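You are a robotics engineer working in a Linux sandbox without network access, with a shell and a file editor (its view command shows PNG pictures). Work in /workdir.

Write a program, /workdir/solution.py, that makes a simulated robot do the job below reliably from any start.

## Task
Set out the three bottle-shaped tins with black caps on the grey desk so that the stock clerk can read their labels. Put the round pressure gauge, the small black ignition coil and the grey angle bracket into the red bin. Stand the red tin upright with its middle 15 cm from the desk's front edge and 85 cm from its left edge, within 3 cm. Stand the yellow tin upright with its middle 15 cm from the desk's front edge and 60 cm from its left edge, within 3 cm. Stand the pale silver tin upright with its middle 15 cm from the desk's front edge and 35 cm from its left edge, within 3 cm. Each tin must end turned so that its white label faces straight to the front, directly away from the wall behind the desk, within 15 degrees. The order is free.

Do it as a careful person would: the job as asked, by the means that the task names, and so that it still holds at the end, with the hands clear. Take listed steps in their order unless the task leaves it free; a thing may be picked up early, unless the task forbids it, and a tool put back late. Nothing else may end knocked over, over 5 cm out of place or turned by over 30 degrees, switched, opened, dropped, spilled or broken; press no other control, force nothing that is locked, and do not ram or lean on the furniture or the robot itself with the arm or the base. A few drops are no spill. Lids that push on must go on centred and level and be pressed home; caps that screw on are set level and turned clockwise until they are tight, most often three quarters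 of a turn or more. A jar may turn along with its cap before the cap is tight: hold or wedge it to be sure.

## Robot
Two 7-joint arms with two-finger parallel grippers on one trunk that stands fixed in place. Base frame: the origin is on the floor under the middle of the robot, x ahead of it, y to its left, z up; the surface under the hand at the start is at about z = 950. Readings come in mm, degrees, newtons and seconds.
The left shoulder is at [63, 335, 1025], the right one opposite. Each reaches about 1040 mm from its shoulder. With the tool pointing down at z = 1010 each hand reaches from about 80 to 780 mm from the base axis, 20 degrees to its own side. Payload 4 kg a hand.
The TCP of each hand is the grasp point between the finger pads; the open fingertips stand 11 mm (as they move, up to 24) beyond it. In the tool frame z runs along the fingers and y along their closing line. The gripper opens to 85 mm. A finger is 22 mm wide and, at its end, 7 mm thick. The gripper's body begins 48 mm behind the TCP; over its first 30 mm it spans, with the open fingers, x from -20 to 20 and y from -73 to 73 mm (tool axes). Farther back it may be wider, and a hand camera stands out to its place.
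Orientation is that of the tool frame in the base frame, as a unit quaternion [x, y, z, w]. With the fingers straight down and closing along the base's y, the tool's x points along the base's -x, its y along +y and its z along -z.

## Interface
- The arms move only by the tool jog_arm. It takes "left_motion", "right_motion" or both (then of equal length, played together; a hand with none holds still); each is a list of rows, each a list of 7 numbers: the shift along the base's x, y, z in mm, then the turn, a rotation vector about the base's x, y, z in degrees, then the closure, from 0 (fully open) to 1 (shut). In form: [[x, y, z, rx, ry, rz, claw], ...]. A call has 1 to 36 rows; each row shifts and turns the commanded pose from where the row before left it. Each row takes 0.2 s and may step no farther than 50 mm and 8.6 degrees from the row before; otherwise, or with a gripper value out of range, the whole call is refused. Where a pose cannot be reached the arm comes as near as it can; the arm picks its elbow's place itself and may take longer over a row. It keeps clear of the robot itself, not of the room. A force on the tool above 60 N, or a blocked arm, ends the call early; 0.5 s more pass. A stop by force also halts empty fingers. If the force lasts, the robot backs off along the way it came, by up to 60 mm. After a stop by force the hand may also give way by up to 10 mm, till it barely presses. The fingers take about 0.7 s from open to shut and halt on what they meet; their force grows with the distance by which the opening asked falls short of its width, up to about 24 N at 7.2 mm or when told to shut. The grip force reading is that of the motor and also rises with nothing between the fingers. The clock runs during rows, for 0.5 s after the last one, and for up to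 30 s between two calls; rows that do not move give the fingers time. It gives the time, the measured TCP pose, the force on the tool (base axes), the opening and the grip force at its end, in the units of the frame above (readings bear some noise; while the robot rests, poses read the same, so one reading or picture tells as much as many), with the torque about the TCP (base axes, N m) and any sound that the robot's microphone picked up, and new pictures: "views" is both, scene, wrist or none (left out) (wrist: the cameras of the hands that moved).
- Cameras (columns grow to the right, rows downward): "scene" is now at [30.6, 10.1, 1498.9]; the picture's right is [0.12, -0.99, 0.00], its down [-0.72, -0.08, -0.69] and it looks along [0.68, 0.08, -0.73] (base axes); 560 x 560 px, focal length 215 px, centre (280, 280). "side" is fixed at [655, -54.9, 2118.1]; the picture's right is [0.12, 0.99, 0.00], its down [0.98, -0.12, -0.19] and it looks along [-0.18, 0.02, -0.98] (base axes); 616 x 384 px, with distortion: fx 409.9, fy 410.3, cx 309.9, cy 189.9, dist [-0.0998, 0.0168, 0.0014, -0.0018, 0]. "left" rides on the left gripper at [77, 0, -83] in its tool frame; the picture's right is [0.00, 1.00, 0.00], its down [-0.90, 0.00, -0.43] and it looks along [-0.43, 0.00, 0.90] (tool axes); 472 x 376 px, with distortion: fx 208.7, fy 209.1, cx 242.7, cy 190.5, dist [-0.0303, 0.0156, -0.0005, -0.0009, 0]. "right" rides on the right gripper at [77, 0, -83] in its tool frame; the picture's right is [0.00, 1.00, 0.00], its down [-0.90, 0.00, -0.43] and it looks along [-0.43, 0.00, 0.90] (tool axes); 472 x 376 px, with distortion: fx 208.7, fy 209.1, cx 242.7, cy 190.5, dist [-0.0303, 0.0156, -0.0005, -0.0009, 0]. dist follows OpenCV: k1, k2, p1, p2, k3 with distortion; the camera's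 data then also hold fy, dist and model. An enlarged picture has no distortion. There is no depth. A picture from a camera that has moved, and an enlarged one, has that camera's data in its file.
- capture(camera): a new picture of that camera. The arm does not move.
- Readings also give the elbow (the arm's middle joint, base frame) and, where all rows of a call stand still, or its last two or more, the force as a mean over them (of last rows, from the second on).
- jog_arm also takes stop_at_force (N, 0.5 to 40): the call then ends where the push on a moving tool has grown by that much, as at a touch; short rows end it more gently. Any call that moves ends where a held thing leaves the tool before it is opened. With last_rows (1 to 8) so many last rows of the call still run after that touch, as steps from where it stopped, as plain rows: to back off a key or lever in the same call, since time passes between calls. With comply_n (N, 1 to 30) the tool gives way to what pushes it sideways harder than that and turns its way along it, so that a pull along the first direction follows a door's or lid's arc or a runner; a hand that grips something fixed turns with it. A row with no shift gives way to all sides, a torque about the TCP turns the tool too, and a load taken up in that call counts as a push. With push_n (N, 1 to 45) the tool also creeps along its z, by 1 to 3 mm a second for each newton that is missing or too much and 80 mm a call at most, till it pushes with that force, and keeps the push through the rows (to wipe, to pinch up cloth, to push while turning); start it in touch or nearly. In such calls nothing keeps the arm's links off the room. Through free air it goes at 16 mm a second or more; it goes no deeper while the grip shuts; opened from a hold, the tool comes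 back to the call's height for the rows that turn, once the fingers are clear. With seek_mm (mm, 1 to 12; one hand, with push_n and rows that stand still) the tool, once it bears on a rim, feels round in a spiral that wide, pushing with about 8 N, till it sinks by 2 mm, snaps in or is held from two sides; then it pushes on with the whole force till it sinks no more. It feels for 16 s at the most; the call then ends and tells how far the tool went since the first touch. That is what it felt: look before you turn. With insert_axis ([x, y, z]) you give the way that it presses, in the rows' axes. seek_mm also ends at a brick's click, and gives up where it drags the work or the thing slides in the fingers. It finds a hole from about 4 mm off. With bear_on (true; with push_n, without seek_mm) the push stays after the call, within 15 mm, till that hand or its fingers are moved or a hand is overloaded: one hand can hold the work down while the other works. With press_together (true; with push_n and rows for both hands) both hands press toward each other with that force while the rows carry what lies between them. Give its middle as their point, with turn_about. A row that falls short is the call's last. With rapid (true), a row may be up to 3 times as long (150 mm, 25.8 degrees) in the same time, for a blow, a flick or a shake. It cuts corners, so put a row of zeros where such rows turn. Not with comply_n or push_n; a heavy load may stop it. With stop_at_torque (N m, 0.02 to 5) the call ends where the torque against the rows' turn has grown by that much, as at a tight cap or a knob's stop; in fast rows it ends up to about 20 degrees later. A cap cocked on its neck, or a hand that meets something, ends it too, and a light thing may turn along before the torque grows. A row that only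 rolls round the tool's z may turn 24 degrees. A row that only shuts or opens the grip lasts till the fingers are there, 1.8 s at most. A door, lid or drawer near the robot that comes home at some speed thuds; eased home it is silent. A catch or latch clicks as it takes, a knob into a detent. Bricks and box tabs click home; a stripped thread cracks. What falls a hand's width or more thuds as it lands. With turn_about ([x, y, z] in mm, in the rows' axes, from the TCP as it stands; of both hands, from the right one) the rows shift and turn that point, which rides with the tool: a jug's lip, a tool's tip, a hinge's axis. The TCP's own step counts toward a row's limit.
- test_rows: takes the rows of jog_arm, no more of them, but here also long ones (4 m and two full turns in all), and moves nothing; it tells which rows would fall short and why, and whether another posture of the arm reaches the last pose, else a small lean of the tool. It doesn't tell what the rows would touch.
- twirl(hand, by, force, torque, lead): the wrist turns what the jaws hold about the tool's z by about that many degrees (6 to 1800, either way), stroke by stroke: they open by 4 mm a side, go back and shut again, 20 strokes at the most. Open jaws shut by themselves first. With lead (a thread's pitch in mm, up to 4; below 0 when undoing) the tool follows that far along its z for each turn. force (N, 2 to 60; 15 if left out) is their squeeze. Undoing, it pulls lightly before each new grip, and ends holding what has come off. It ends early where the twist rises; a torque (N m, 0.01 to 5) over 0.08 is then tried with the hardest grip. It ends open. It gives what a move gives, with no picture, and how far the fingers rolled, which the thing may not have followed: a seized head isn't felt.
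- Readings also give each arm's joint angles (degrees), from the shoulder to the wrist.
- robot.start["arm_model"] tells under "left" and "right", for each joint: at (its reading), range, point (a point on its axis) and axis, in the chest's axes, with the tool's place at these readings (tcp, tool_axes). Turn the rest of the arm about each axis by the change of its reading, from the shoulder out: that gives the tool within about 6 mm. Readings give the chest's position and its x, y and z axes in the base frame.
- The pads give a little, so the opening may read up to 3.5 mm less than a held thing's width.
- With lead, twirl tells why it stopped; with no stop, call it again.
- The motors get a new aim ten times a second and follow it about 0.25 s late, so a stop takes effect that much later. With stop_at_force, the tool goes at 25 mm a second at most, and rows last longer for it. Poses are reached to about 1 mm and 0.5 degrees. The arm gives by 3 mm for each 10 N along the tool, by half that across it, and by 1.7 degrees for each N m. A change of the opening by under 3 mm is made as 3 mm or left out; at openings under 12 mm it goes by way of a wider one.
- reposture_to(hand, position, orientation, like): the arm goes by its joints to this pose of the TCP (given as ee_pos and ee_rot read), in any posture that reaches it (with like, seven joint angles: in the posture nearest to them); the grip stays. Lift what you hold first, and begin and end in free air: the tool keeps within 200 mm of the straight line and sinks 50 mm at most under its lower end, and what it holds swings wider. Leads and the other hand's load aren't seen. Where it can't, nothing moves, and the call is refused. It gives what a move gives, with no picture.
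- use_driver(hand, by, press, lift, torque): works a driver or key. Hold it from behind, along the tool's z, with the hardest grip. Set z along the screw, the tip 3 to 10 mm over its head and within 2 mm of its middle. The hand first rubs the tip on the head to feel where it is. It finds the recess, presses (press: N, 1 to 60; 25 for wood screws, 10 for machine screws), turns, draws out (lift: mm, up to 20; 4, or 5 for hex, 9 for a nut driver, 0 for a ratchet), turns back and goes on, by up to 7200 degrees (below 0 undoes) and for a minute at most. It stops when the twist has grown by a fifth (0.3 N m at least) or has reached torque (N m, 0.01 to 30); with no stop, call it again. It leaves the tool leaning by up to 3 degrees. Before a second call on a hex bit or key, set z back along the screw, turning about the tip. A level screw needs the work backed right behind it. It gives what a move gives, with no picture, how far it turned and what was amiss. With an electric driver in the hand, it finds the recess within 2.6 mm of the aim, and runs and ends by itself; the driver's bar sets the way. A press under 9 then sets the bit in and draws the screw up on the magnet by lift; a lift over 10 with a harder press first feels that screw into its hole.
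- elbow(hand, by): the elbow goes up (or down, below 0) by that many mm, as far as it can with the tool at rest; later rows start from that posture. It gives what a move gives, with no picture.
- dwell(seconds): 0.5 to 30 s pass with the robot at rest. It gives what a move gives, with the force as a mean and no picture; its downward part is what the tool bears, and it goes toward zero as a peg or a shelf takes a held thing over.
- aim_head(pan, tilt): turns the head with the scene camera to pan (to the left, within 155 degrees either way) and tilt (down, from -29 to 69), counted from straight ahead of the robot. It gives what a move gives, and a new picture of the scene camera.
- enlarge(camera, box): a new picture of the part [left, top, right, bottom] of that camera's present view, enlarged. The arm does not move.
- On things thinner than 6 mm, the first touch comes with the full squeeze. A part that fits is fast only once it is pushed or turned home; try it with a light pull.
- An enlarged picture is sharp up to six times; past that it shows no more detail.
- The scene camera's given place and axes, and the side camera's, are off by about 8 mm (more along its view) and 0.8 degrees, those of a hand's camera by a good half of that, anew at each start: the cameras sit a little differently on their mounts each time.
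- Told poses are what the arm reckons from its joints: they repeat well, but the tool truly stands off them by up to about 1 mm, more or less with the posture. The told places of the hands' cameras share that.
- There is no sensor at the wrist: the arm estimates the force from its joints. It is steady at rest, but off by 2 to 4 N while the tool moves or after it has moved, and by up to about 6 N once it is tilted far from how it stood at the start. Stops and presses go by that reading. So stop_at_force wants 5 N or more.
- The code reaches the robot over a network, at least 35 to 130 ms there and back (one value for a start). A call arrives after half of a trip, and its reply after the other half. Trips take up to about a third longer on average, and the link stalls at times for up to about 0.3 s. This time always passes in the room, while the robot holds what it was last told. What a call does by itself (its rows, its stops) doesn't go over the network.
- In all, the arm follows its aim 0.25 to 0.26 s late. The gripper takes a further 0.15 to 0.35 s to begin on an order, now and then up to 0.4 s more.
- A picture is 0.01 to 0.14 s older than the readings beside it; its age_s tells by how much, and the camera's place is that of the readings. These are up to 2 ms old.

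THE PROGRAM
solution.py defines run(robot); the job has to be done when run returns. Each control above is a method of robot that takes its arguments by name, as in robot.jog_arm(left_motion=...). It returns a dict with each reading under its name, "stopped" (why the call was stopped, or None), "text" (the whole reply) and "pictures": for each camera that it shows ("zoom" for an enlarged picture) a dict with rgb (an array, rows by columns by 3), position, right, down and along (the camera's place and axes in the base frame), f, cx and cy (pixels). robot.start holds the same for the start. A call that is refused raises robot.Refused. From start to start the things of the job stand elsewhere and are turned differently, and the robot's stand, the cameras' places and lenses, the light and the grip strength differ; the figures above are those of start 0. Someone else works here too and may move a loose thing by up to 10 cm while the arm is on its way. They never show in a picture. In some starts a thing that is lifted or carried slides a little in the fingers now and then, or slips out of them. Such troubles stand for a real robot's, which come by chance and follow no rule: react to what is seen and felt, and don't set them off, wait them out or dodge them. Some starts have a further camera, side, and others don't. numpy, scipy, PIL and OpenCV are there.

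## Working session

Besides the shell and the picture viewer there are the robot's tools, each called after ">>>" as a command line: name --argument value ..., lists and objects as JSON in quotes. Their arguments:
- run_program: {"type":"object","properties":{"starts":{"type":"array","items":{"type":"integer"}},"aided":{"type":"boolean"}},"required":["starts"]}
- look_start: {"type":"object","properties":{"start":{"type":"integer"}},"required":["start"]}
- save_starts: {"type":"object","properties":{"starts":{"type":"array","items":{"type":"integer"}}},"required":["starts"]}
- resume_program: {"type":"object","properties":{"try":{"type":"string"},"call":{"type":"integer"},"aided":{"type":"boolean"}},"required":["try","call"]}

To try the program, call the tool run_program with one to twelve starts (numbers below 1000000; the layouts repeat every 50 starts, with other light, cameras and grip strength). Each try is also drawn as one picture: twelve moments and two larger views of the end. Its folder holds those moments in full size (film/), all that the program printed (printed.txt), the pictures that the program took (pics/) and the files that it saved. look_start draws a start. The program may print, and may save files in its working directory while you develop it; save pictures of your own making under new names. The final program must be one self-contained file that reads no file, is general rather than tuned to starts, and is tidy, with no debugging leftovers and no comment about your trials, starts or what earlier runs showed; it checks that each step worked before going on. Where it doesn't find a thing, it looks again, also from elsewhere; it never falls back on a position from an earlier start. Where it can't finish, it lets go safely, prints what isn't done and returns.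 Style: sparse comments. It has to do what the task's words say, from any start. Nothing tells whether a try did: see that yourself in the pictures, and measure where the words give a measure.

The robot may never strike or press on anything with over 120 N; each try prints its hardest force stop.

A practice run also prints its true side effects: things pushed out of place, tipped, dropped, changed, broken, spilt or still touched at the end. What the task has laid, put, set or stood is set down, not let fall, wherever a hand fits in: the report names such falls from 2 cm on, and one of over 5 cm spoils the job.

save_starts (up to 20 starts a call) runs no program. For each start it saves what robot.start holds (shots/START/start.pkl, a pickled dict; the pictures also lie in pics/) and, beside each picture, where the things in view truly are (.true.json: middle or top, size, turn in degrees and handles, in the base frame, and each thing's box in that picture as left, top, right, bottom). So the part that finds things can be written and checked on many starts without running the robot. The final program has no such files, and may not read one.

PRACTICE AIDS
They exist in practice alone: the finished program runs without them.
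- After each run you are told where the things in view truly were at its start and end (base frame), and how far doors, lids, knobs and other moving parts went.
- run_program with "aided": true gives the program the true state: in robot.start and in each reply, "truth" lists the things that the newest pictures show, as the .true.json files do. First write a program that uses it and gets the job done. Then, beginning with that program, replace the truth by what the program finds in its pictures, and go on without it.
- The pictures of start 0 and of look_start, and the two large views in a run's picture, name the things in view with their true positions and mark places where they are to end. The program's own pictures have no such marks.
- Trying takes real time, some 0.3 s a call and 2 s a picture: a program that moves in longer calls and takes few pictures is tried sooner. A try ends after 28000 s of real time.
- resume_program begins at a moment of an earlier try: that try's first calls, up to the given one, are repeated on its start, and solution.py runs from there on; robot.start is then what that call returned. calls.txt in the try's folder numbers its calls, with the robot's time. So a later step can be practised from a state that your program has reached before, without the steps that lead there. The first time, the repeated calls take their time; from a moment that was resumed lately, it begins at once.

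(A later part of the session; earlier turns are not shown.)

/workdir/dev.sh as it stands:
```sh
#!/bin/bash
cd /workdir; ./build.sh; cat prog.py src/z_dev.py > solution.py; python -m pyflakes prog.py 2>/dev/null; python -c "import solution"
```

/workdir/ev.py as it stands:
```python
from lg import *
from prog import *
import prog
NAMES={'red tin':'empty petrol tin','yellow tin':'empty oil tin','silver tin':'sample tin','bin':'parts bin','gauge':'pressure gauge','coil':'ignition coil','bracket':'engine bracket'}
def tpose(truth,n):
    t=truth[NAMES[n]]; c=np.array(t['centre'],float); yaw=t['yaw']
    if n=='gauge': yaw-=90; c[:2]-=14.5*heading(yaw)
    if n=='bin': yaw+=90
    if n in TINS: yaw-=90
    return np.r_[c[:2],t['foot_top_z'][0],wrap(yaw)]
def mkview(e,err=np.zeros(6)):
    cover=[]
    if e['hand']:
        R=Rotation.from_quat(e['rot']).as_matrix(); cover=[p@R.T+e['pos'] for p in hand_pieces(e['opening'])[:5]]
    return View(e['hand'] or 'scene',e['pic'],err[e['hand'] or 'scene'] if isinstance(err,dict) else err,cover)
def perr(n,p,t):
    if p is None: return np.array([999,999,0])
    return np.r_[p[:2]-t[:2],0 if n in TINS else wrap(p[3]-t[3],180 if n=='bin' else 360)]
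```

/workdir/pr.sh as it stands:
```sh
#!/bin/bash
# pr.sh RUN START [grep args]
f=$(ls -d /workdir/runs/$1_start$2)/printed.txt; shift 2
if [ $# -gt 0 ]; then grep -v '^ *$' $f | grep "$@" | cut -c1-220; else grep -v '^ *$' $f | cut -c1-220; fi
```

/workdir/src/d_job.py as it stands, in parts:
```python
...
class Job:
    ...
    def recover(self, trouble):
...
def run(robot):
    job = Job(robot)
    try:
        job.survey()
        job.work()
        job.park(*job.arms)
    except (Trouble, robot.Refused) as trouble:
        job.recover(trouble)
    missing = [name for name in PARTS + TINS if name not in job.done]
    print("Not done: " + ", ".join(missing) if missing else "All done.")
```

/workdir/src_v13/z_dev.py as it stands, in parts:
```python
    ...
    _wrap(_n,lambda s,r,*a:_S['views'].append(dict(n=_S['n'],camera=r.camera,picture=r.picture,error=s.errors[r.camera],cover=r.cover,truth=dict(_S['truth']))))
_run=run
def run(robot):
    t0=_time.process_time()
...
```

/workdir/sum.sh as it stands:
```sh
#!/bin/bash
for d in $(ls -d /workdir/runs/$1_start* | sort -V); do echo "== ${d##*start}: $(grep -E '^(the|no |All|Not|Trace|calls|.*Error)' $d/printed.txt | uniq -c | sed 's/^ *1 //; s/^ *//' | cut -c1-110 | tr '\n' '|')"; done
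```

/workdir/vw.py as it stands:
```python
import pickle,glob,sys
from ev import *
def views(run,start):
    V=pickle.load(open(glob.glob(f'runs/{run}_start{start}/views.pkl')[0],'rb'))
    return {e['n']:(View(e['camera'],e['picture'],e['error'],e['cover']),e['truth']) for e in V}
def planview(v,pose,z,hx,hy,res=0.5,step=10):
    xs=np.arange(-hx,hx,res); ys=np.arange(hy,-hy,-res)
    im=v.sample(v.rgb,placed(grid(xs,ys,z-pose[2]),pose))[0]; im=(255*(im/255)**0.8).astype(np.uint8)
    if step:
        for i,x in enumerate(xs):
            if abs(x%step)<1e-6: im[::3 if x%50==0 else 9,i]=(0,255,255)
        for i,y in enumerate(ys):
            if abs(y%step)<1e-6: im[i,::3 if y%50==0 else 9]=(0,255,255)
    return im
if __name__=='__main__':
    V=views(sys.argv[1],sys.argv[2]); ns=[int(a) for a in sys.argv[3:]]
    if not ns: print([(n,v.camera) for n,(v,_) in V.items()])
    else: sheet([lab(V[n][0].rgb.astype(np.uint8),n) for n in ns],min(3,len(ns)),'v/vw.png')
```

```bash
cd /workdir; python - <<'E'
p='src/d_job.py'; s=open(p).read()
a='''    except (Trouble, robot.Refused) as trouble:
        job.recover(trouble)
'''
assert a in s
s=s.replace(a,'''    except Exception as trouble:
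        job.recover(trouble)
''')
open(p,'w').write(s)
p='src/z_dev.py'; s=open(p).read()
s=s.replace("_run=run\n","""_recover=Job.recover
def _rec(s,t):
    if not isinstance(t,Trouble): print(_tb.format_exc())
    _recover(s,t)
Job.recover=_rec
_run=run
""")
open(p,'w').write(s)
E
./dev.sh
```

```text
(no output)
```

>>> run_program --starts '[61,62,63,64,65,66,67,68,69,70,71,72]' --aided true

```text
start 61: the program ran to its end; ended at 562 s after 288 calls; force stops 0; side effects: ignition coil was let fall 3 cm into its place; picture: runs/017_start61/film.png
truly, at the start (base frame, mm): pressure gauge middle [388.0, -230.0, 963.0], turned -45.0 degrees; parts bin middle [624.0, -380.0, 980.0], turned 0.0 degrees; ignition coil middle [294.0, -422.0, 966.0], turned -106.0 degrees; engine bracket middle [364.0, -101.0, 965.0], turned 46.0 degrees; empty petrol tin middle [593.0, -73.0, 1036.0], turned 138.0 degrees; empty oil tin middle [628.0, 84.0, 1036.0], turned 94.0 degrees; sample tin middle [596.0, 220.0, 1036.0], turned 35.0 degrees; empty oil tin cap middle [628.0, 84.0, 1116.0], turned 94.0 degrees; empty petrol tin cap middle [593.0, -73.0, 1116.0], turned 138.0 degrees; sample tin cap middle [596.0, 220.0, 1116.0], turned 35.0 degrees; end cover middle [476.0, -533.0, 962.0], turned -114.0 degrees; pump body middle [812.0, 165.0, 1035.0], turned -97.0 degrees; seal box middle [817.0, -59.0, 980.0], turned -104.0 degrees
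truly, at the end (base frame, mm): pressure gauge middle [618.0, -373.0, 967.0], turned -60.0 degrees; parts bin middle [624.0, -380.0, 980.0], turned 0.0 degrees; ignition coil middle [629.0, -286.0, 970.0], turned 92.0 degrees; engine bracket middle [604.0, -464.0, 969.0], turned 0.0 degrees; empty petrol tin middle [400.0, -156.0, 1036.0], turned -96.0 degrees; grey desk top [600.0, -110.0, 950.0], turned -90.0 degrees; empty oil tin middle [399.0, 94.0, 1036.0], turned -88.0 degrees; sample tin middle [402.0, 345.0, 1036.0], turned -91.0 degrees; sample tin cap middle [402.0, 345.0, 1116.0], turned -91.0 degrees; end cover middle [476.0, -533.0, 962.0], turned -114.0 degrees; seal box middle [405.0, -695.0, 980.0], turned -71.0 degrees; empty petrol tin cap middle [400.0, -156.0, 1116.0], turned -96.0 degrees; empty oil tin cap middle [399.0, 94.0, 1116.0], turned -88.0 degrees; pliers middle [611.0, -727.0, 958.0], turned -91.0 degrees; rucksack middle [757.0, 498.0, 1169.0], turned -80.0 degrees

start 62: the program ran to its end; ended at 392 s after 204 calls; force stops 0; side effects: none; picture: runs/017_start62/film.png
truly, at the start (base frame, mm): pressure gauge middle [334.0, -300.0, 963.0], turned 157.0 degrees; parts bin middle [533.0, -430.0, 980.0], turned 0.0 degrees; ignition coil middle [320.0, -427.0, 966.0], turned -32.0 degrees; engine bracket middle [388.0, -18.0, 965.0], turned 92.0 degrees; empty petrol tin middle [499.0, -157.0, 1036.0], turned -26.0 degrees; grey desk top [600.0, -160.0, 950.0], turned -90.0 degrees; empty oil tin middle [507.0, 53.0, 1036.0], turned -143.0 degrees; sample tin middle [508.0, 212.0, 1036.0], turned -70.0 degrees; empty oil tin cap middle [507.0, 53.0, 1116.0], turned -143.0 degrees; empty petrol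 tin cap middle [499.0, -157.0, 1116.0], turned -26.0 degrees; sample tin cap middle [508.0, 212.0, 1116.0], turned -70.0 degrees; pump body middle [721.0, 115.0, 1035.0], turned -97.0 degrees; seal box middle [726.0, -109.0, 980.0], turned -104.0 degrees; end cover middle [385.0, -583.0, 962.0], turned -114.0 degrees; silencer middle [748.0, -280.0, 977.0], turned -83.0 degrees
truly, at the end (base frame, mm): pressure gauge middle [524.0, -431.0, 967.0], turned -57.0 degrees; parts bin middle [533.0, -430.0, 980.0], turned 0.0 degrees; ignition coil middle [536.0, -335.0, 970.0], turned -92.0 degrees; engine bracket middle [512.0, -515.0, 969.0], turned 0.0 degrees; empty petrol tin middle [401.0, -202.0, 1036.0], turned -91.0 degrees; grey desk top [600.0, -160.0, 950.0], turned -90.0 degrees; empty oil tin middle [402.0, 46.0, 1036.0], turned -88.0 degrees; sample tin middle [401.0, 297.0, 1036.0], turned -90.0 degrees; sample tin cap middle [401.0, 297.0, 1116.0], turned -90.0 degrees; end cover middle [385.0, -583.0, 962.0], turned -114.0 degrees; empty petrol tin cap middle [401.0, -202.0, 1116.0], turned -91.0 degrees; seal box middle [314.0, -745.0, 980.0], turned -71.0 degrees; rucksack middle [666.0, 448.0, 1169.0], turned -80.0 degrees; pliers middle [520.0, -777.0, 958.0], turned -91.0 degrees; empty oil tin cap middle [402.0, 46.0, 1116.0], turned -88.0 degrees

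start 63: the program ran to its end; ended at 418 s after 205 calls; force stops 0; side effects: none; picture: runs/017_start63/film.png
truly, at the start (base frame, mm): pressure gauge middle [409.0, -187.0, 963.0], turned 97.0 degrees; parts bin middle [670.0, -372.0, 980.0], turned 0.0 degrees; ignition coil middle [399.0, -316.0, 966.0], turned -97.0 degrees; engine bracket middle [427.0, 65.0, 965.0], turned 103.0 degrees; empty petrol tin middle [580.0, -99.0, 1036.0], turned -142.0 degrees; grey desk top [700.0, -160.0, 950.0], turned -90.0 degrees; empty oil tin middle [625.0, 58.0, 1036.0], turned 11.0 degrees; sample tin middle [594.0, 245.0, 1036.0], turned -118.0 degrees; empty petrol tin cap middle [580.0, -99.0, 1116.0], turned -142.0 degrees; empty oil tin cap middle [625.0, 58.0, 1116.0], turned 11.0 degrees; sample tin cap middle [594.0, 245.0, 1116.0], turned -118.0 degrees; end cover middle [522.0, -525.0, 962.0], turned -114.0 degrees
truly, at the end (base frame, mm): pressure gauge middle [682.0, -377.0, 967.0], turned 60.0 degrees; parts bin middle [670.0, -372.0, 980.0], turned 0.0 degrees; ignition coil middle [672.0, -277.0, 970.0], turned 90.0 degrees; engine bracket middle [682.0, -460.0, 969.0], turned 150.0 degrees; empty petrol tin middle [500.0, -204.0, 1036.0], turned -87.0 degrees; grey desk top [700.0, -160.0, 950.0], turned -90.0 degrees; empty oil tin middle [499.0, 45.0, 1036.0], turned -91.0 degrees; sample tin middle [500.0, 294.0, 1036.0], turned -88.0 degrees; sample tin cap middle [500.0, 294.0, 1116.0], turned -88.0 degrees; end cover middle [522.0, -525.0, 962.0], turned -114.0 degrees; empty petrol tin cap middle [500.0, -204.0, 1116.0], turned -87.0 degrees; seal box middle [451.0, -687.0, 980.0], turned -71.0 degrees

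start 64: the program ran to its end; ended at 481 s after 243 calls; force stops 0; side effects: none; picture: runs/017_start64/film.png
truly, at the start (base frame, mm): pressure gauge middle [571.0, -351.0, 963.0], turned 107.0 degrees; parts bin middle [722.0, -330.0, 980.0], turned 0.0 degrees; ignition coil middle [397.0, -359.0, 966.0], turned 6.0 degrees; engine bracket middle [500.0, -123.0, 965.0], turned -179.0 degrees; empty petrol tin middle [703.0, -93.0, 1036.0], turned 34.0 degrees; grey desk top [700.0, -60.0, 950.0], turned -90.0 degrees; empty oil tin middle [680.0, 104.0, 1036.0], turned -59.0 degrees; sample tin middle [671.0, 235.0, 1036.0], turned 180.0 degrees; empty oil tin cap middle [680.0, 104.0, 1116.0], turned -59.0 degrees; sample tin cap middle [671.0, 235.0, 1116.0], turned 180.0 degrees; empty petrol tin cap middle [703.0, -93.0, 1116.0], turned 34.0 degrees
truly, at the end (base frame, mm): pressure gauge middle [733.0, -323.0, 967.0], turned 121.0 degrees; parts bin middle [722.0, -330.0, 980.0], turned 0.0 degrees; ignition coil middle [724.0, -240.0, 970.0], turned -90.0 degrees; engine bracket middle [715.0, -417.0, 969.0], turned 0.0 degrees; empty petrol tin middle [499.0, -104.0, 1036.0], turned -89.0 degrees; grey desk top [700.0, -60.0, 950.0], turned -90.0 degrees; empty oil tin middle [502.0, 146.0, 1036.0], turned -91.0 degrees; sample tin middle [502.0, 396.0, 1036.0], turned -92.0 degrees; sample tin cap middle [502.0, 396.0, 1116.0], turned -92.0 degrees; seal box middle [503.0, -645.0, 980.0], turned -71.0 degrees; end cover middle [574.0, -483.0, 962.0], turned -114.0 degrees; empty oil tin cap middle [502.0, 146.0, 1116.0], turned -91.0 degrees; empty petrol tin cap middle [499.0, -104.0, 1116.0], turned -89.0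 degrees

start 65: the program ran to its end; ended at 407 s after 202 calls; force stops 0; side effects: none; picture: runs/017_start65/film.png
truly, at the start (base frame, mm): pressure gauge middle [401.0, -282.0, 963.0], turned -56.0 degrees; parts bin middle [670.0, -294.0, 980.0], turned 0.0 degrees; ignition coil middle [396.0, -402.0, 966.0], turned 115.0 degrees; engine bracket middle [403.0, 76.0, 965.0], turned 64.0 degrees; empty petrol tin middle [641.0, -42.0, 1036.0], turned -63.0 degrees; grey desk top [700.0, -60.0, 950.0], turned -90.0 degrees; empty oil tin middle [656.0, 107.0, 1036.0], turned -111.0 degrees; sample tin middle [596.0, 321.0, 1036.0], turned -43.0 degrees; sample tin cap middle [596.0, 321.0, 1116.0], turned -43.0 degrees; empty oil tin cap middle [656.0, 107.0, 1116.0], turned -111.0 degrees; empty petrol tin cap middle [641.0, -42.0, 1116.0], turned -63.0 degrees; end cover middle [522.0, -447.0, 962.0], turned -114.0 degrees
truly, at the end (base frame, mm): pressure gauge middle [678.0, -296.0, 967.0], turned 64.0 degrees; parts bin middle [670.0, -294.0, 980.0], turned 0.0 degrees; ignition coil middle [670.0, -202.0, 970.0], turned 90.0 degrees; engine bracket middle [649.0, -382.0, 969.0], turned 0.0 degrees; empty petrol tin middle [501.0, -105.0, 1036.0], turned -85.0 degrees; grey desk top [700.0, -60.0, 950.0], turned -90.0 degrees; empty oil tin middle [499.0, 146.0, 1036.0], turned -89.0 degrees; sample tin middle [501.0, 395.0, 1036.0], turned -91.0 degrees; sample tin cap middle [501.0, 395.0, 1116.0], turned -91.0 degrees; seal box middle [451.0, -609.0, 980.0], turned -71.0 degrees; end cover middle [522.0, -447.0, 962.0], turned -114.0 degrees; empty oil tin cap middle [499.0, 146.0, 1116.0], turned -89.0 degrees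; empty petrol tin cap middle [501.0, -105.0, 1116.0], turned -85.0 degrees; pliers middle [657.0, -641.0, 958.0], turned -91.0 degrees

start 66: the program ran to its end; ended at 655 s after 337 calls; force stops 0; side effects: pliers was pushed out of place; old tray was pushed out of place; picture: runs/017_start66/film.png
truly, at the start (base frame, mm): pressure gauge middle [477.0, -202.0, 963.0], turned 70.0 degrees; parts bin middle [633.0, -380.0, 980.0], turned 0.0 degrees; ignition coil middle [436.0, -309.0, 966.0], turned 4.0 degrees; engine bracket middle [455.0, 137.0, 965.0], turned -167.0 degrees; empty petrol tin middle [603.0, -53.0, 1036.0], turned 101.0 degrees; grey desk top [700.0, -110.0, 950.0], turned -90.0 degrees; empty oil tin middle [571.0, 85.0, 1036.0], turned -173.0 degrees; sample tin middle [614.0, 216.0, 1036.0], turned 4.0 degrees; empty oil tin cap middle [571.0, 85.0, 1116.0], turned -173.0 degrees; empty petrol tin cap middle [603.0, -53.0, 1116.0], turned 101.0 degrees; sample tin cap middle [614.0, 216.0, 1116.0], turned 4.0 degrees; end cover middle [486.0, -533.0, 962.0], turned -114.0 degrees
truly, at the end (base frame, mm): pressure gauge middle [649.0, -639.0, 967.0], turned -64.0 degrees; parts bin middle [659.0, -641.0, 980.0], turned -3.0 degrees; ignition coil middle [665.0, -542.0, 970.0], turned 86.0 degrees; engine bracket middle [651.0, -726.0, 969.0], turned -2.0 degrees; empty petrol tin middle [502.0, -149.0, 1036.0], turned -84.0 degrees; grey desk top [700.0, -110.0, 950.0], turned -90.0 degrees; empty oil tin middle [502.0, 100.0, 1036.0], turned -92.0 degrees; sample tin middle [504.0, 349.0, 1036.0], turned -92.0 degrees; sample tin cap middle [504.0, 349.0, 1116.0], turned -92.0 degrees; end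 cover middle [486.0, -533.0, 962.0], turned -114.0 degrees; seal box middle [414.0, -695.0, 980.0], turned -71.0 degrees; empty petrol tin cap middle [502.0, -149.0, 1116.0], turned -84.0 degrees; empty oil tin cap middle [502.0, 100.0, 1116.0], turned -92.0 degrees

start 67: the program ran to its end; ended at 440 s after 215 calls; force stops 0; side effects: none; picture: runs/017_start67/film.png
truly, at the start (base frame, mm): pressure gauge middle [434.0, -192.0, 963.0], turned -1.0 degrees; parts bin middle [604.0, -294.0, 980.0], turned 2.0 degrees; ignition coil middle [316.0, -215.0, 966.0], turned -165.0 degrees; engine bracket middle [287.0, 156.0, 965.0], turned 0.0 degrees; empty petrol tin middle [498.0, -22.0, 1036.0], turned -119.0 degrees; grey desk top [600.0, -110.0, 950.0], turned -90.0 degrees; empty oil tin middle [534.0, 154.0, 1036.0], turned -145.0 degrees; sample tin middle [510.0, 310.0, 1036.0], turned 61.0 degrees; empty oil tin cap middle [534.0, 154.0, 1116.0], turned -145.0 degrees; empty petrol tin cap middle [498.0, -22.0, 1116.0], turned -119.0 degrees; sample tin cap middle [510.0, 310.0, 1116.0], turned 61.0 degrees; end cover middle [422.0, -467.0, 962.0], turned -114.0 degrees
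truly, at the end (base frame, mm): pressure gauge middle [620.0, -295.0, 967.0], turned 77.0 degrees; parts bin middle [604.0, -294.0, 980.0], turned 2.0 degrees; ignition coil middle [606.0, -202.0, 970.0], turned 91.0 degrees; engine bracket middle [623.0, -383.0, 969.0], turned 152.0 degrees; empty petrol tin middle [401.0, -156.0, 1036.0], turned -89.0 degrees; grey desk top [600.0, -110.0, 950.0], turned -90.0 degrees; empty oil tin middle [405.0, 93.0, 1036.0], turned -88.0 degrees; sample tin middle [404.0, 345.0, 1036.0], turned -91.0 degrees; sample tin cap middle [404.0, 345.0, 1116.0], turned -91.0 degrees; end cover middle [422.0, -467.0, 962.0], turned -114.0 degrees; seal box middle [351.0, -628.0, 980.0], turned -71.0 degrees; empty petrol tin cap middle [401.0, -156.0, 1116.0], turned -89.0 degrees; pliers middle [557.0, -661.0, 958.0], turned -91.0 degrees; empty oil tin cap middle [405.0, 93.0, 1116.0], turned -88.0 degrees; rucksack middle [703.0, 564.0, 1169.0], turned -80.0 degrees

start 68: the program ran to its end; ended at 441 s after 216 calls; force stops 0; side effects: none; picture: runs/017_start68/film.png
truly, at the start (base frame, mm): pressure gauge middle [346.0, -121.0, 963.0], turned -90.0 degrees; parts bin middle [570.0, -289.0, 980.0], turned 0.0 degrees; ignition coil middle [350.0, -306.0, 966.0], turned 163.0 degrees; engine bracket middle [326.0, 18.0, 965.0], turned -105.0 degrees; empty petrol tin middle [567.0, -36.0, 1036.0], turned 118.0 degrees; grey desk top [600.0, -110.0, 950.0], turned -90.0 degrees; empty oil tin middle [503.0, 132.0, 1036.0], turned 145.0 degrees; sample tin middle [514.0, 312.0, 1036.0], turned -133.0 degrees; empty oil tin cap middle [503.0, 132.0, 1116.0], turned 145.0 degrees; sample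 tin cap middle [514.0, 312.0, 1116.0], turned -133.0 degrees; empty petrol tin cap middle [567.0, -36.0, 1116.0], turned 118.0 degrees; end cover middle [422.0, -442.0, 962.0], turned -114.0 degrees
truly, at the end (base frame, mm): pressure gauge middle [586.0, -285.0, 967.0], turned 120.0 degrees; parts bin middle [570.0, -289.0, 980.0], turned 0.0 degrees; ignition coil middle [571.0, -197.0, 970.0], turned 91.0 degrees; engine bracket middle [584.0, -375.0, 969.0], turned 180.0 degrees; empty petrol tin middle [400.0, -153.0, 1036.0], turned -85.0 degrees; grey desk top [600.0, -110.0, 950.0], turned -90.0 degrees; empty oil tin middle [401.0, 96.0, 1036.0], turned -91.0 degrees; sample tin middle [403.0, 345.0, 1036.0], turned -88.0 degrees; sample tin cap middle [403.0, 345.0, 1116.0], turned -88.0 degrees; seal box middle [351.0, -604.0, 980.0], turned -71.0 degrees; end cover middle [422.0, -442.0, 962.0], turned -114.0 degrees; empty petrol tin cap middle [400.0, -153.0, 1116.0], turned -85.0 degrees; pliers middle [557.0, -636.0, 958.0], turned -91.0 degrees; empty oil tin cap middle [401.0, 96.0, 1116.0], turned -91.0 degrees; rucksack middle [703.0, 589.0, 1169.0], turned -80.0 degrees

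start 69: the program ran to its end; ended at 404 s after 190 calls; force stops 0; side effects: none; picture: runs/017_start69/film.png
truly, at the start (base frame, mm): pressure gauge middle [402.0, -205.0, 963.0], turned -138.0 degrees; parts bin middle [581.0, -330.0, 980.0], turned 0.0 degrees; ignition coil middle [349.0, -323.0, 966.0], turned 106.0 degrees; engine bracket middle [364.0, 195.0, 965.0], turned 72.0 degrees; empty petrol tin middle [506.0, -77.0, 1036.0], turned 171.0 degrees; grey desk top [650.0, -60.0, 950.0], turned -90.0 degrees; empty oil tin middle [517.0, 146.0, 1036.0], turned 15.0 degrees; sample tin middle [521.0, 301.0, 1036.0], turned 3.0 degrees; empty oil tin cap middle [517.0, 146.0, 1116.0], turned 15.0 degrees; empty petrol tin cap middle [506.0, -77.0, 1116.0], turned 171.0 degrees; sample tin cap middle [521.0, 301.0, 1116.0], turned 3.0 degrees; end cover middle [433.0, -483.0, 962.0], turned -114.0 degrees
truly, at the end (base frame, mm): pressure gauge middle [593.0, -320.0, 967.0], turned 124.0 degrees; parts bin middle [581.0, -330.0, 980.0], turned 0.0 degrees; ignition coil middle [586.0, -239.0, 970.0], turned 91.0 degrees; engine bracket middle [599.0, -417.0, 969.0], turned 152.0 degrees; empty petrol tin middle [450.0, -106.0, 1036.0], turned -88.0 degrees; grey desk top [650.0, -60.0, 950.0], turned -90.0 degrees; empty oil tin middle [452.0, 144.0, 1036.0], turned -93.0 degrees; sample tin middle [449.0, 394.0, 1036.0], turned -91.0 degrees; sample tin cap middle [449.0, 394.0, 1116.0], turned -91.0 degrees; end cover middle [433.0, -483.0, 962.0], turned -114.0 degrees; seal box middle [362.0, -645.0, 980.0], turned -71.0 degrees; empty oil tin cap middle [452.0, 144.0, 1116.0], turned -93.0 degrees; pliers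 middle [568.0, -677.0, 958.0], turned -91.0 degrees; empty petrol tin cap middle [450.0, -106.0, 1116.0], turned -88.0 degrees; rucksack middle [714.0, 548.0, 1169.0], turned -80.0 degrees

start 70: the program ran to its end; ended at 493 s after 260 calls; force stops 0; side effects: none; picture: runs/017_start70/film.png
truly, at the start (base frame, mm): pressure gauge middle [479.0, -94.0, 963.0], turned -44.0 degrees; parts bin middle [698.0, -284.0, 980.0], turned 3.0 degrees; ignition coil middle [470.0, -304.0, 966.0], turned 148.0 degrees; engine bracket middle [487.0, 24.0, 965.0], turned 81.0 degrees; empty petrol tin middle [613.0, -39.0, 1036.0], turned -25.0 degrees; grey desk top [700.0, -110.0, 950.0], turned -90.0 degrees; empty oil tin middle [603.0, 109.0, 1036.0], turned -151.0 degrees; sample tin middle [660.0, 292.0, 1036.0], turned -159.0 degrees; empty oil tin cap middle [603.0, 109.0, 1116.0], turned -151.0 degrees; empty petrol tin cap middle [613.0, -39.0, 1116.0], turned -24.0 degrees; end cover middle [522.0, -488.0, 962.0], turned -114.0 degrees; sample tin cap middle [660.0, 292.0, 1116.0], turned -159.0 degrees
truly, at the end (base frame, mm): pressure gauge middle [706.0, -292.0, 967.0], turned 47.0 degrees; parts bin middle [698.0, -284.0, 980.0], turned 3.0 degrees; ignition coil middle [696.0, -204.0, 970.0], turned 123.0 degrees; engine bracket middle [693.0, -387.0, 969.0], turned 4.0 degrees; empty petrol tin middle [500.0, -152.0, 1036.0], turned -85.0 degrees; grey desk top [700.0, -110.0, 950.0], turned -90.0 degrees; empty oil tin middle [501.0, 99.0, 1036.0], turned -87.0 degrees; sample tin middle [502.0, 349.0, 1036.0], turned -91.0 degrees; sample tin cap middle [502.0, 349.0, 1116.0], turned -91.0 degrees; end cover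 middle [522.0, -488.0, 962.0], turned -114.0 degrees; seal box middle [451.0, -650.0, 980.0], turned -71.0 degrees; empty petrol tin cap middle [500.0, -152.0, 1116.0], turned -85.0 degrees; empty oil tin cap middle [501.0, 99.0, 1116.0], turned -87.0 degrees

start 71: the program ran to its end; ended at 479 s after 237 calls; force stops 0; side effects: none; picture: runs/017_start71/film.png
truly, at the start (base frame, mm): pressure gauge middle [387.0, -113.0, 963.0], turned -51.0 degrees; parts bin middle [583.0, -330.0, 980.0], turned 0.0 degrees; ignition coil middle [341.0, -340.0, 966.0], turned -25.0 degrees; engine bracket middle [417.0, 21.0, 965.0], turned -147.0 degrees; empty petrol tin middle [556.0, -17.0, 1036.0], turned 54.0 degrees; grey desk top [650.0, -60.0, 950.0], turned -90.0 degrees; empty oil tin middle [531.0, 147.0, 1036.0], turned 1.0 degrees; sample tin middle [523.0, 294.0, 1036.0], turned 71.0 degrees; empty oil tin cap middle [531.0, 147.0, 1116.0], turned 1.0 degrees; sample tin cap middle [523.0, 294.0, 1116.0], turned 71.0 degrees; empty petrol tin cap middle [556.0, -17.0, 1116.0], turned 54.0 degrees; end cover middle [435.0, -483.0, 962.0], turned -114.0 degrees; seal box middle [364.0, -645.0, 980.0], turned -71.0 degrees; pump body middle [771.0, 215.0, 1035.0], turned -97.0 degrees
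truly, at the end (base frame, mm): pressure gauge middle [600.0, -337.0, 967.0], turned 56.0 degrees; parts bin middle [583.0, -330.0, 980.0], turned 0.0 degrees; ignition coil middle [587.0, -239.0, 970.0], turned -89.0 degrees; engine bracket middle [612.0, -419.0, 969.0], turned -179.0 degrees; empty petrol tin middle [450.0, -102.0, 1036.0], turned -82.0 degrees; grey desk top [650.0, -60.0, 950.0], turned -90.0 degrees; empty oil tin middle [452.0, 151.0, 1036.0], turned -93.0 degrees; sample tin middle [451.0, 400.0, 1036.0], turned -92.0 degrees; sample tin cap middle [451.0, 400.0, 1116.0], turned -92.0 degrees; end cover middle [435.0, -483.0, 962.0], turned -114.0 degrees; seal box middle [364.0, -645.0, 980.0], turned -71.0 degrees; empty oil tin cap middle [452.0, 151.0, 1116.0], turned -93.0 degrees; pliers middle [570.0, -677.0, 958.0], turned -91.0 degrees; empty petrol tin cap middle [450.0, -102.0, 1116.0], turned -82.0 degrees; rucksack middle [716.0, 548.0, 1169.0], turned -80.0 degrees

start 72: the program ran to its end; ended at 449 s after 219 calls; force stops 0; side effects: none; picture: runs/017_start72/film.png
truly, at the start (base frame, mm): pressure gauge middle [347.0, -252.0, 963.0], turned -112.0 degrees; parts bin middle [620.0, -343.0, 980.0], turned 0.0 degrees; ignition coil middle [474.0, -300.0, 966.0], turned -7.0 degrees; engine bracket middle [344.0, 27.0, 965.0], turned 29.0 degrees; empty petrol tin middle [587.0, -89.0, 1036.0], turned 140.0 degrees; grey desk top [650.0, -110.0, 950.0], turned -90.0 degrees; empty oil tin middle [582.0, 140.0, 1036.0], turned -133.0 degrees; sample tin middle [564.0, 298.0, 1036.0], turned 86.0 degrees; empty oil tin cap middle [582.0, 140.0, 1116.0], turned -133.0 degrees; empty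 petrol tin cap middle [587.0, -89.0, 1116.0], turned 140.0 degrees; sample tin cap middle [564.0, 298.0, 1116.0], turned 86.0 degrees; end cover middle [472.0, -496.0, 962.0], turned -114.0 degrees; seal box middle [401.0, -657.0, 980.0], turned -71.0 degrees
truly, at the end (base frame, mm): pressure gauge middle [633.0, -331.0, 967.0], turned 120.0 degrees; parts bin middle [620.0, -343.0, 980.0], turned 0.0 degrees; ignition coil middle [623.0, -245.0, 970.0], turned -91.0 degrees; engine bracket middle [601.0, -428.0, 969.0], turned 0.0 degrees; empty petrol tin middle [450.0, -150.0, 1036.0], turned -86.0 degrees; grey desk top [650.0, -110.0, 950.0], turned -90.0 degrees; empty oil tin middle [452.0, 98.0, 1036.0], turned -88.0 degrees; sample tin middle [453.0, 349.0, 1036.0], turned -87.0 degrees; sample tin cap middle [453.0, 349.0, 1116.0], turned -87.0 degrees; end cover middle [472.0, -496.0, 962.0], turned -114.0 degrees; seal box middle [401.0, -657.0, 980.0], turned -71.0 degrees; empty petrol tin cap middle [450.0, -150.0, 1116.0], turned -86.0 degrees; empty oil tin cap middle [452.0, 98.0, 1116.0], turned -88.0 degrees; pliers middle [607.0, -690.0, 958.0], turned -91.0 degrees; rucksack middle [753.0, 535.0, 1169.0], turned -80.0 degrees
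```

```bash
cd /workdir; ./sum.sh 017; ./pr.sh 017 66 | grep -n "" | sed -n '38,150p' | cut -c1-170 | sed 's/ j \[[^]]*\]//'
```

```text
== 61: the coil slipped out of the fingers|the yellow tin slipped out of the fingers|All done.|calls 288 time 561.9 cpu 69|
== 62: the red tin slipped out of the fingers|All done.|calls 204 time 391.9 cpu 67|
== 63: All done.|calls 205 time 417.3 cpu 72|
== 64: All done.|calls 243 time 480.1 cpu 68|
== 65: All done.|calls 202 time 406.6 cpu 69|
== 66: the gauge slipped out of the fingers|the red tin slipped out of the fingers|the silver tin slipped out of the fingers|All done.|calls 337 time 654.3 cpu 99|
== 67: the fingers missed the gauge|the gauge lies elsewhere now|All done.|calls 215 time 439.9 cpu 72|
== 68: All done.|calls 216 time 440.2 cpu 68|
== 69: All done.|calls 190 time 403.2 cpu 68|
== 70: 2 the silver tin slipped out of the fingers|All done.|calls 260 time 492.6 cpu 73|
== 71: All done.|calls 237 time 478.3 cpu 71|
== 72: All done.|calls 219 time 448.5 cpu 69|
38:   #47 t140 right 4rows [ 463.9 -200.1  971.1] op 64.8   
39:slot gauge [ 633.2 -375.6  974.8 -145.9    0. ] crowd [0.]
40:   #48 t142 right 33rows [ 476.3 -212.9 1037.9] op 46.8 row 6 (right hand): the held thing left the tool  
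41:   #49 t143 right 4rows [ 476.3 -212.7 1038. ] op 0.0   
42:the gauge slipped out of the fingers
43:   #50 t145 right 4rows [ 476.3 -212.7 1038. ] op 13.9   
44:   #51 t146 right 3rows [ 476.1 -212.9 1078.5] op 13.9   
45:   #52 t147 right 4rows [ 475.9 -212.8 1199.3] op 13.9   
46:   #53 t149 right 4rows [ 476.  -212.9 1199.2] op 85.2   
47:   #54 t151 right 8rows [ 445.9 -212.4 1200.6] op 85.2   
48:spot#55 gauge right True [0.84, 0.45] [ 465.4 -199.2  950.   349.8] ERR [ 1.7  0.3  0.  -0.2]
49:   #56 t154 right 6rows [ 465.9 -200.2 1199.6] op 85.2   
50:spot#57 gauge right True [0.81, 0.37] [ 464.8 -201.2  950.   351.4] ERR [ 1.1 -1.7  0.   1.4]
51:   #58 t156 right 5rows [ 464.9 -201.1 1046. ] op 85.2   
52:spot#59 gauge right True [0.8, 0.36] [ 465.7 -203.1  950.   353.1] ERR [ 2.  -3.6  0.   3.1]
53:   #60 t158 right 2rows [ 465.2 -203.  1016. ] op 85.2   
54:   #61 t160 right 7rows g [ 465.3 -202.9  970.6] op 85.2   
55:spot#62 gauge right True [0.77, 0.69] [ 464.2 -203.4  950.   353.7] ERR [ 0.5 -4.   0.   3.7]
56:   #63 t163 right 4rows [ 465.9 -203.   971.6] op 64.8   
57:slot gauge [ 633.7 -374.9  974.7 -146.     0. ] crowd [0.]
58:   #64 t170 right 33rows [ 634.3 -375.  1045.5] op 64.4   
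59:spot#65 bin scene True [0.83, 0.83] [ 632.9 -378.5  950.    89.3] ERR [-0.1  1.5  0.  -0.7]
60:   #66 t173 right 8rows g [ 633.5 -374.9  997.1] op 64.4   
61:   #67 t175 right 10rows g [ 633.6 -375.   978.4] op 64.4 row 9 (right hand): TOUCH  
62:   #68 t177 right 4rows g [ 633.7 -375.   978.3] op 64.4 row 3 (right hand): TOUCH  
63:   #69 t178 right 4rows [ 633.7 -375.   978.2] op 64.4   
64:   #70 t180 right 4rows [ 633.7 -375.   978.3] op 78.9   
65:   #71 t181 right 3rows [ 633.3 -375.4 1017.7] op 78.9   
66:   #72 t183 right 6rows [ 632.6 -375.6 1200.7] op 78.9   
67:   #73 t184 right 4rows [ 633.4 -375.4 1200.8] op 85.2   
68:   #74 repose right [ 633.7 -375.2 1201. ] [   2   35   22   29  -15  107 -140] 
69:   #75 t191 right 21rows [ 603.8 -373.1 1198. ] op 85.2   
70:spot#76 bin right True [0.8] [ 634.9 -373.5  950.    90. ] ERR [1.9 6.5 0.  0. ]
71:spot#77 gauge right True [0.88, 0.61] [ 633.1 -374.2  954.   210. ] ERR [-2.5 -0.4  0.   0. ]
72:   #78 t196 right 21rows [ 554.4 -335.7 1220.4] op 85.2   
73:   #80 t199 right 12rows [ 599.3 -347.1 1220.1] op 85.2   
74:   #82 t202 right 12rows [ 624.7 -307.2 1219.1] op 85.2   
75:   #84 t205 right 12rows [ 594.6 -270.7 1220.8] op 85.2   
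76:   #86 t208 right 12rows [ 551.8 -287.4 1219.8] op 85.2   
77:   #88 t213 right 22rows [ 436.3 -311.2 1201.6] op 85.2   
78:spot#89 coil right True [0.75, 0.63] [ 436.4 -309.4  950.     3.2] ERR [ 0.4 -0.4  0.  -0.8]
79:   #90 t216 right 5rows [ 436.8 -309.  1049. ] op 85.2   
80:spot#91 coil right True [0.72, 0.62] [ 436.8 -309.4  950.     4.7] ERR [ 0.8 -0.4  0.   0.7]
81:   #92 t218 right 2rows [ 437.  -309.3 1020.2] op 85.2   
82:   #93 t220 right 7rows g [ 436.6 -309.1  974.4] op 85.2   
83:spot#94 coil right True [0.65, 0.6] [ 435.8 -310.3  950.     1.5] ERR [-0.2 -1.3  0.  -2.5]
84:   #95 t223 right 4rows [ 436.9 -309.2  974.7] op 46.1   
85:slot coil [ 633.9 -282.4  978.5   84.7    0. ] crowd [2.2]
86:   #96 t229 right 27rows [ 633.9 -283.2 1049.5] op 46.1   
87:spot#97 bin scene True [0.78, 0.77] [ 633.2 -379.8  950.    89.8] ERR [ 0.2  0.2  0.  -0.2]
88:   #98 t232 right 8rows g [ 633.8 -282.5 1000.8] op 46.1   
89:   #99 t235 right 10rows g [ 633.8 -282.1  978.7] op 46.1 row 10 (right hand): TOUCH  
90:   #100 t236 right 4rows [ 633.8 -282.1  978.7] op 46.1   
91:   #101 t238 right 4rows [ 633.6 -282.3  978.8] op 60.4   
92:   #102 t240 right 3rows [ 634.  -282.3 1018.8] op 60.4   
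93:   #103 t241 right 6rows [ 633.6 -282.4 1200. ] op 60.4   
94:   #104 t243 right 4rows [ 634.  -282.2 1200.1] op 85.2   
95:   #105 t247 right 15rows [ 604.7 -373.4 1200.3] op 85.2   
96:spot#106 bin right True [0.78] [ 634.9 -373.5  950.    90. ] ERR [1.9 6.5 0.  0. ]
97:spot#107 gauge right True [0.88, 0.6] [ 633.1 -374.2  954.   211.4] ERR [-2.5 -0.4  0.   1.4]
98:spot#107 coil right True [0.72, 0.64] [ 634.9 -282.   954.    88.8] ERR [ 0.9  1.   0.  -0.2]
99:   #108 t253 right 22rows [ 555.3 -291.5 1220.7] op 85.2   
100:   #110 t256 right 12rows [ 602.6 -300.4 1219.3] op 85.2   
101:   #112 t259 right 12rows [ 624.7 -258.3 1219.9] op 85.2   
102:   #114 t262 right 12rows [ 592.4 -224.7 1220.4] op 85.2   
103:   #116 t265 right 12rows [ 549.6 -244.8 1220.1] op 85.2   
104:   #118 t268 right 11rows [ 414.1  129.3 1200.5] op 35.5   
105:spot#119 bracket right True [0.91, 0.74] [454.6 137.8 950.  192.5] ERR [-0.4  0.8  0.  -0.5]
106:   #120 t270 right 5rows [ 414.6  129.1 1060.5] op 35.5   
107:spot#121 bracket right True [0.9, 0.65] [455.8 137.8 950.  193.9] ERR [0.8 0.8 0.  0.9]
108:   #122 t272 right 2rows [ 415.2  127.8 1030.9] op 35.5   
109:   #123 t274 right 7rows g [414.9 127.8 984.5] op 35.5   
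110:spot#124 bracket right True [0.8, 0.41] [457.  137.9 950.  193.9] ERR [2.  0.9 0.  0.9]
111:   #125 t277 right 4rows [415.  127.6 985.1] op 8.0   
112:slot bracket [ 615.6 -463.4  988.6  103.1    0. ] crowd [7.1]
113:route [ 405.2    9.9 1060.6   51.3    0. ] [ 615.6 -463.4 1060.6  103.1    0. ]
114:   #126 t284 right 32rows [ 615.9 -463.3 1059.9] op 8.0   
115:spot#127 bin scene False []
116:   #128 t287 right 8rows g [ 616.3 -461.2 1010.8] op 8.0   
117:   #129 t289 right 10rows g [ 616.9 -461.  1004. ] op 8.0 row 5 (right hand): TOUCH  
118:   #130 t290 right 8rows g [ 616.5 -461.4 1003.6] op 8.0 row 3 (right hand): TOUCH  
119:   #131 t291 right 4rows [ 616.9 -461.6 1004.5] op 8.0   
120:   #132 t293 right 4rows [ 616.1 -463.8 1003.3] op 22.4   
121:   #133 t294 right 3rows [ 616.2 -463.8 1043.6] op 22.4   
122:   #134 t296 right 5rows [ 615.6 -463.7 1200.6] op 22.4   
123:   #135 t298 right 4rows [ 615.8 -463.5 1199.7] op 85.2   
124:   #136 t301 right 14rows [ 604.4 -373.7 1200. ] op 85.2   
125:spot#137 bin right False [0.48]
126:   #138 t305 right 14rows [ 604.8 -373.1 1198.8] op 85.2   
127:spot#139 bin right False []
128:   #140 t310 right 18rows [ 330.4 -470.5 1201.3] op 85.2   
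129:   #144 t320 right 10rows [ 629.5 -639.8 1199. ] op 85.2   
130:spot#145 bin right True [0.78, 0.78] [ 661.2 -632.8  950.    86.7] ERR [ 2.2  8.2  0.  -0.3]
131:spot#146 gauge right False [0.4, 0.4]
132:spot#146 coil right False []
133:spot#146 bracket right False [0.48, 0.48]
134:   #147 t326 right 8rows [ 603.1 -374.3 1201.4] op 85.2   
135:spot#148 gauge right False [0.48, 0.44]
136:   #149 t330 right 14rows [ 603.5 -374.3 1199.7] op 85.2   
137:spot#150 gauge right False [0.48, 0.38]
138:   #151 t336 right 17rows [ 630.6 -633.3 1200.6] op 85.2   
139:spot#152 gauge right True [0.88, 0.62] [ 660.2 -633.2  954.   205.3] ERR [-1.8 -0.6  0.  -0.7]
140:   #153 t339 right 10rows [ 605.  -281.3 1199.4] op 85.2   
141:spot#154 coil right False [0.41, 0.37]
142:   #155 t343 right 14rows [ 605.5 -283.6 1199. ] op 85.2   
143:spot#156 coil right False [0.44, 0.39]
144:   #157 t349 right 19rows [ 631.  -632.9 1200.6] op 85.2   
145:spot#158 coil right True [0.73, 0.64] [ 666.3 -540.4  954.    85.6] ERR [ 1.3  1.6  0.  -0.4]
146:   #159 t353 right 6rows [ 629.2 -462.9 1200.3] op 85.2   
147:spot#160 bracket right True [0.85, 0.61] [ 657.6 -458.7  950.   181.8] ERR [ 0.6  1.3  0.  -1.2]
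148:   #161 t356 right 12rows [ 615.4 -459.7 1199.6] op 36.4   
149:spot#162 bracket right True [0.86, 0.69] [ 657.6 -459.2  950.   183.9] ERR [0.6 0.8 0.  0.9]
150:   #163 t358 right 5rows [ 616.3 -462.6 1061.2] op 36.4   
```

```bash
cd /workdir; ./pr.sh 017 61 | grep -B7 -A14 "the coil slipped" | cut -c1-170 | sed 's/ j \[[^]]*\]//'; python - <<'E'
from vw import *
V=views('017',66)
for n in (124,127,137): print(n,{k:(t['centre'],t.get('foot_top_z'),t.get('yaw')) for k,t in V[n][1].items() if k in('engine bracket','parts bin')})
im=V[127][0].rgb.astype(np.uint8)[...,::-1]
cv2.imwrite('v/z.png',cv2.resize(im,None,fx=1.5,fy=1.5,interpolation=cv2.INTER_CUBIC))
E
grep -h "left the tool" runs/0{0[6-9],1[0367]}_start*/printed.txt | sed 's/ j \[[^]]*\]//' | cut -c1-100
```

```text
   #75 t186 right 7rows g [ 293.  -420.7  975.3] op 85.2   
spot#76 coil right True [0.68, 0.62] [ 294.1 -419.   950.   254.5] ERR [0.1 3.  0.  0.5]
   #77 t189 right 4rows [ 292.9 -420.8  975.6] op 46.0   
slot coil [ 627.  -282.3  979.5   84.7    0. ] crowd [2.]
   #78 t197 right 36rows [ 560.  -310.  1050.7] op 46.0   
   #79 t200 right 9rows [ 627.2 -282.9 1051. ] op 0.0 row 9 (right hand): the held thing left the tool  
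   #80 t201 right 4rows [ 627.2 -283.1 1050.9] op 0.0   
the coil slipped out of the fingers
   #81 t203 right 4rows [ 627.2 -283.1 1050.9] op 14.0   
   #82 t204 right 3rows [ 627.4 -283.1 1091.3] op 14.0   
   #83 t206 right 4rows [ 626.6 -282.8 1200.4] op 14.0   
   #84 t208 right 4rows [ 626.7 -282.7 1199.2] op 85.2   
   #85 t211 right 13rows [ 598.3 -282.9 1200.3] op 85.2   
spot#86 coil right True [0.73, 0.69] [ 630.2 -286.6  950.    92. ] ERR [ 1.2 -0.6 -4.   0. ]
   #87 t217 right 21rows [ 546.9 -293.1 1220.4] op 85.2   
   #89 t220 right 12rows [ 594.1 -300.  1220.4] op 85.2   
   #91 t223 right 12rows [ 615.1 -259.4 1220.3] op 85.2   
   #93 t226 right 12rows [ 583.6 -224.2 1220.7] op 85.2   
   #95 t229 right 12rows [ 541.1 -245.5 1219.7] op 85.2   
   #96 repose right [ 541.3 -245.2 1219.5] [  5  27 -10  39   5 111 142] 
   #98 t238 right 30rows [ 391.7  -70.5 1200.8] op 36.0   
spot#99 bracket right True [0.9, 0.74] [ 364.8 -102.   950.    46. ] ERR [ 0.8 -1.   0.   0. ]
124 {'parts bin': ([633.0, -380.0, 980.0], [950.0, 1010.0], 0.0), 'engine bracket': ([455.0, 137.0, 965.0], [950.0, 980.0], -167.0)}
127 {'parts bin': ([660.0, -637.0, 980.0], [950.0, 1010.0], -3.0), 'engine bracket': ([657.0, -462.0, 1026.0], [1005.0, 1047.0], 180.0)}
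137 {'parts bin': ([659.0, -641.0, 980.0], [950.0, 1010.0], -3.0), 'engine bracket': ([657.0, -460.0, 965.0], [950.0, 980.0], -177.0)}
   #153 t341 left 11rows [ 525.2  255.4 1152.6] op 11.2 F [0.0, -0.9, -0.9] stopped in row 5 (left h
   #34 t118 right 4rows [ 341.5 -242.7 1045.8] op 46.4 F [1.6, 0.0, -1.6] stopped in row 4 (right ha
   #34 t115 right 4rows [ 334.1 -149.1 1046. ] op 24.1 F [-0.1, -0.7, 0.7] stopped in row 4 (right h
   #34 t114 right 15rows [ 451.8 -243.8 1045.4] op 17.5 row 8 (right hand): the held thing left the 
   #69 t172 right 23rows [ 522.8 -414.2 1052. ] op 36.0 row 16 (right hand): the held thing left the
the right hand did not get there (stopped in row 16 (right hand): the held thing left the tool; the 
   #306 t719 left 32rows [ 495.5  178.1 1157.5] op 4.0 row 10 (left hand): the held thing left the t
   #192 t382 left 7rows [ 449.5   96.1 1158.4] op 32.0 row 5 (left hand): the held thing left the to
   #137 t275 right 29rows [ 571.1 -389.  1050.1] op 36.0 row 20 (right hand): the held thing left th
   #79 t194 right 21rows [ 414.  -451.7 1012.1] op 31.9 row 7 (right hand): the held thing left the 
   #79 t200 right 9rows [ 627.2 -282.9 1051. ] op 0.0 row 9 (right hand): the held thing left the to
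   #187 t394 left 12rows [ 571.8   86.8 1157.6] op 17.2 row 5 (left hand): the held thing left the t
   #130 t287 right 12rows [ 401.1 -203.3 1157.8] op 0.0 row 12 (right hand): the held thing left the
   #48 t142 right 33rows [ 476.3 -212.9 1037.9] op 46.8 row 6 (right hand): the held thing left the 
   #191 t410 right 9rows [ 567.6  -87.5 1158.3] op 26.0 row 4 (right hand): the held thing left the 
   #293 t579 left 19rows [ 571.8  217.6 1158.3] op 0.0 row 4 (left hand): the held thing left the to
   #188 t384 left 13rows [ 591.3  286.9 1157.5] op 0.0 row 5 (left hand): the held thing left the to
   #231 t454 left 20rows [ 468.7  337.1 1157.4] op 28.7 row 8 (left hand): the held thing left the t
```

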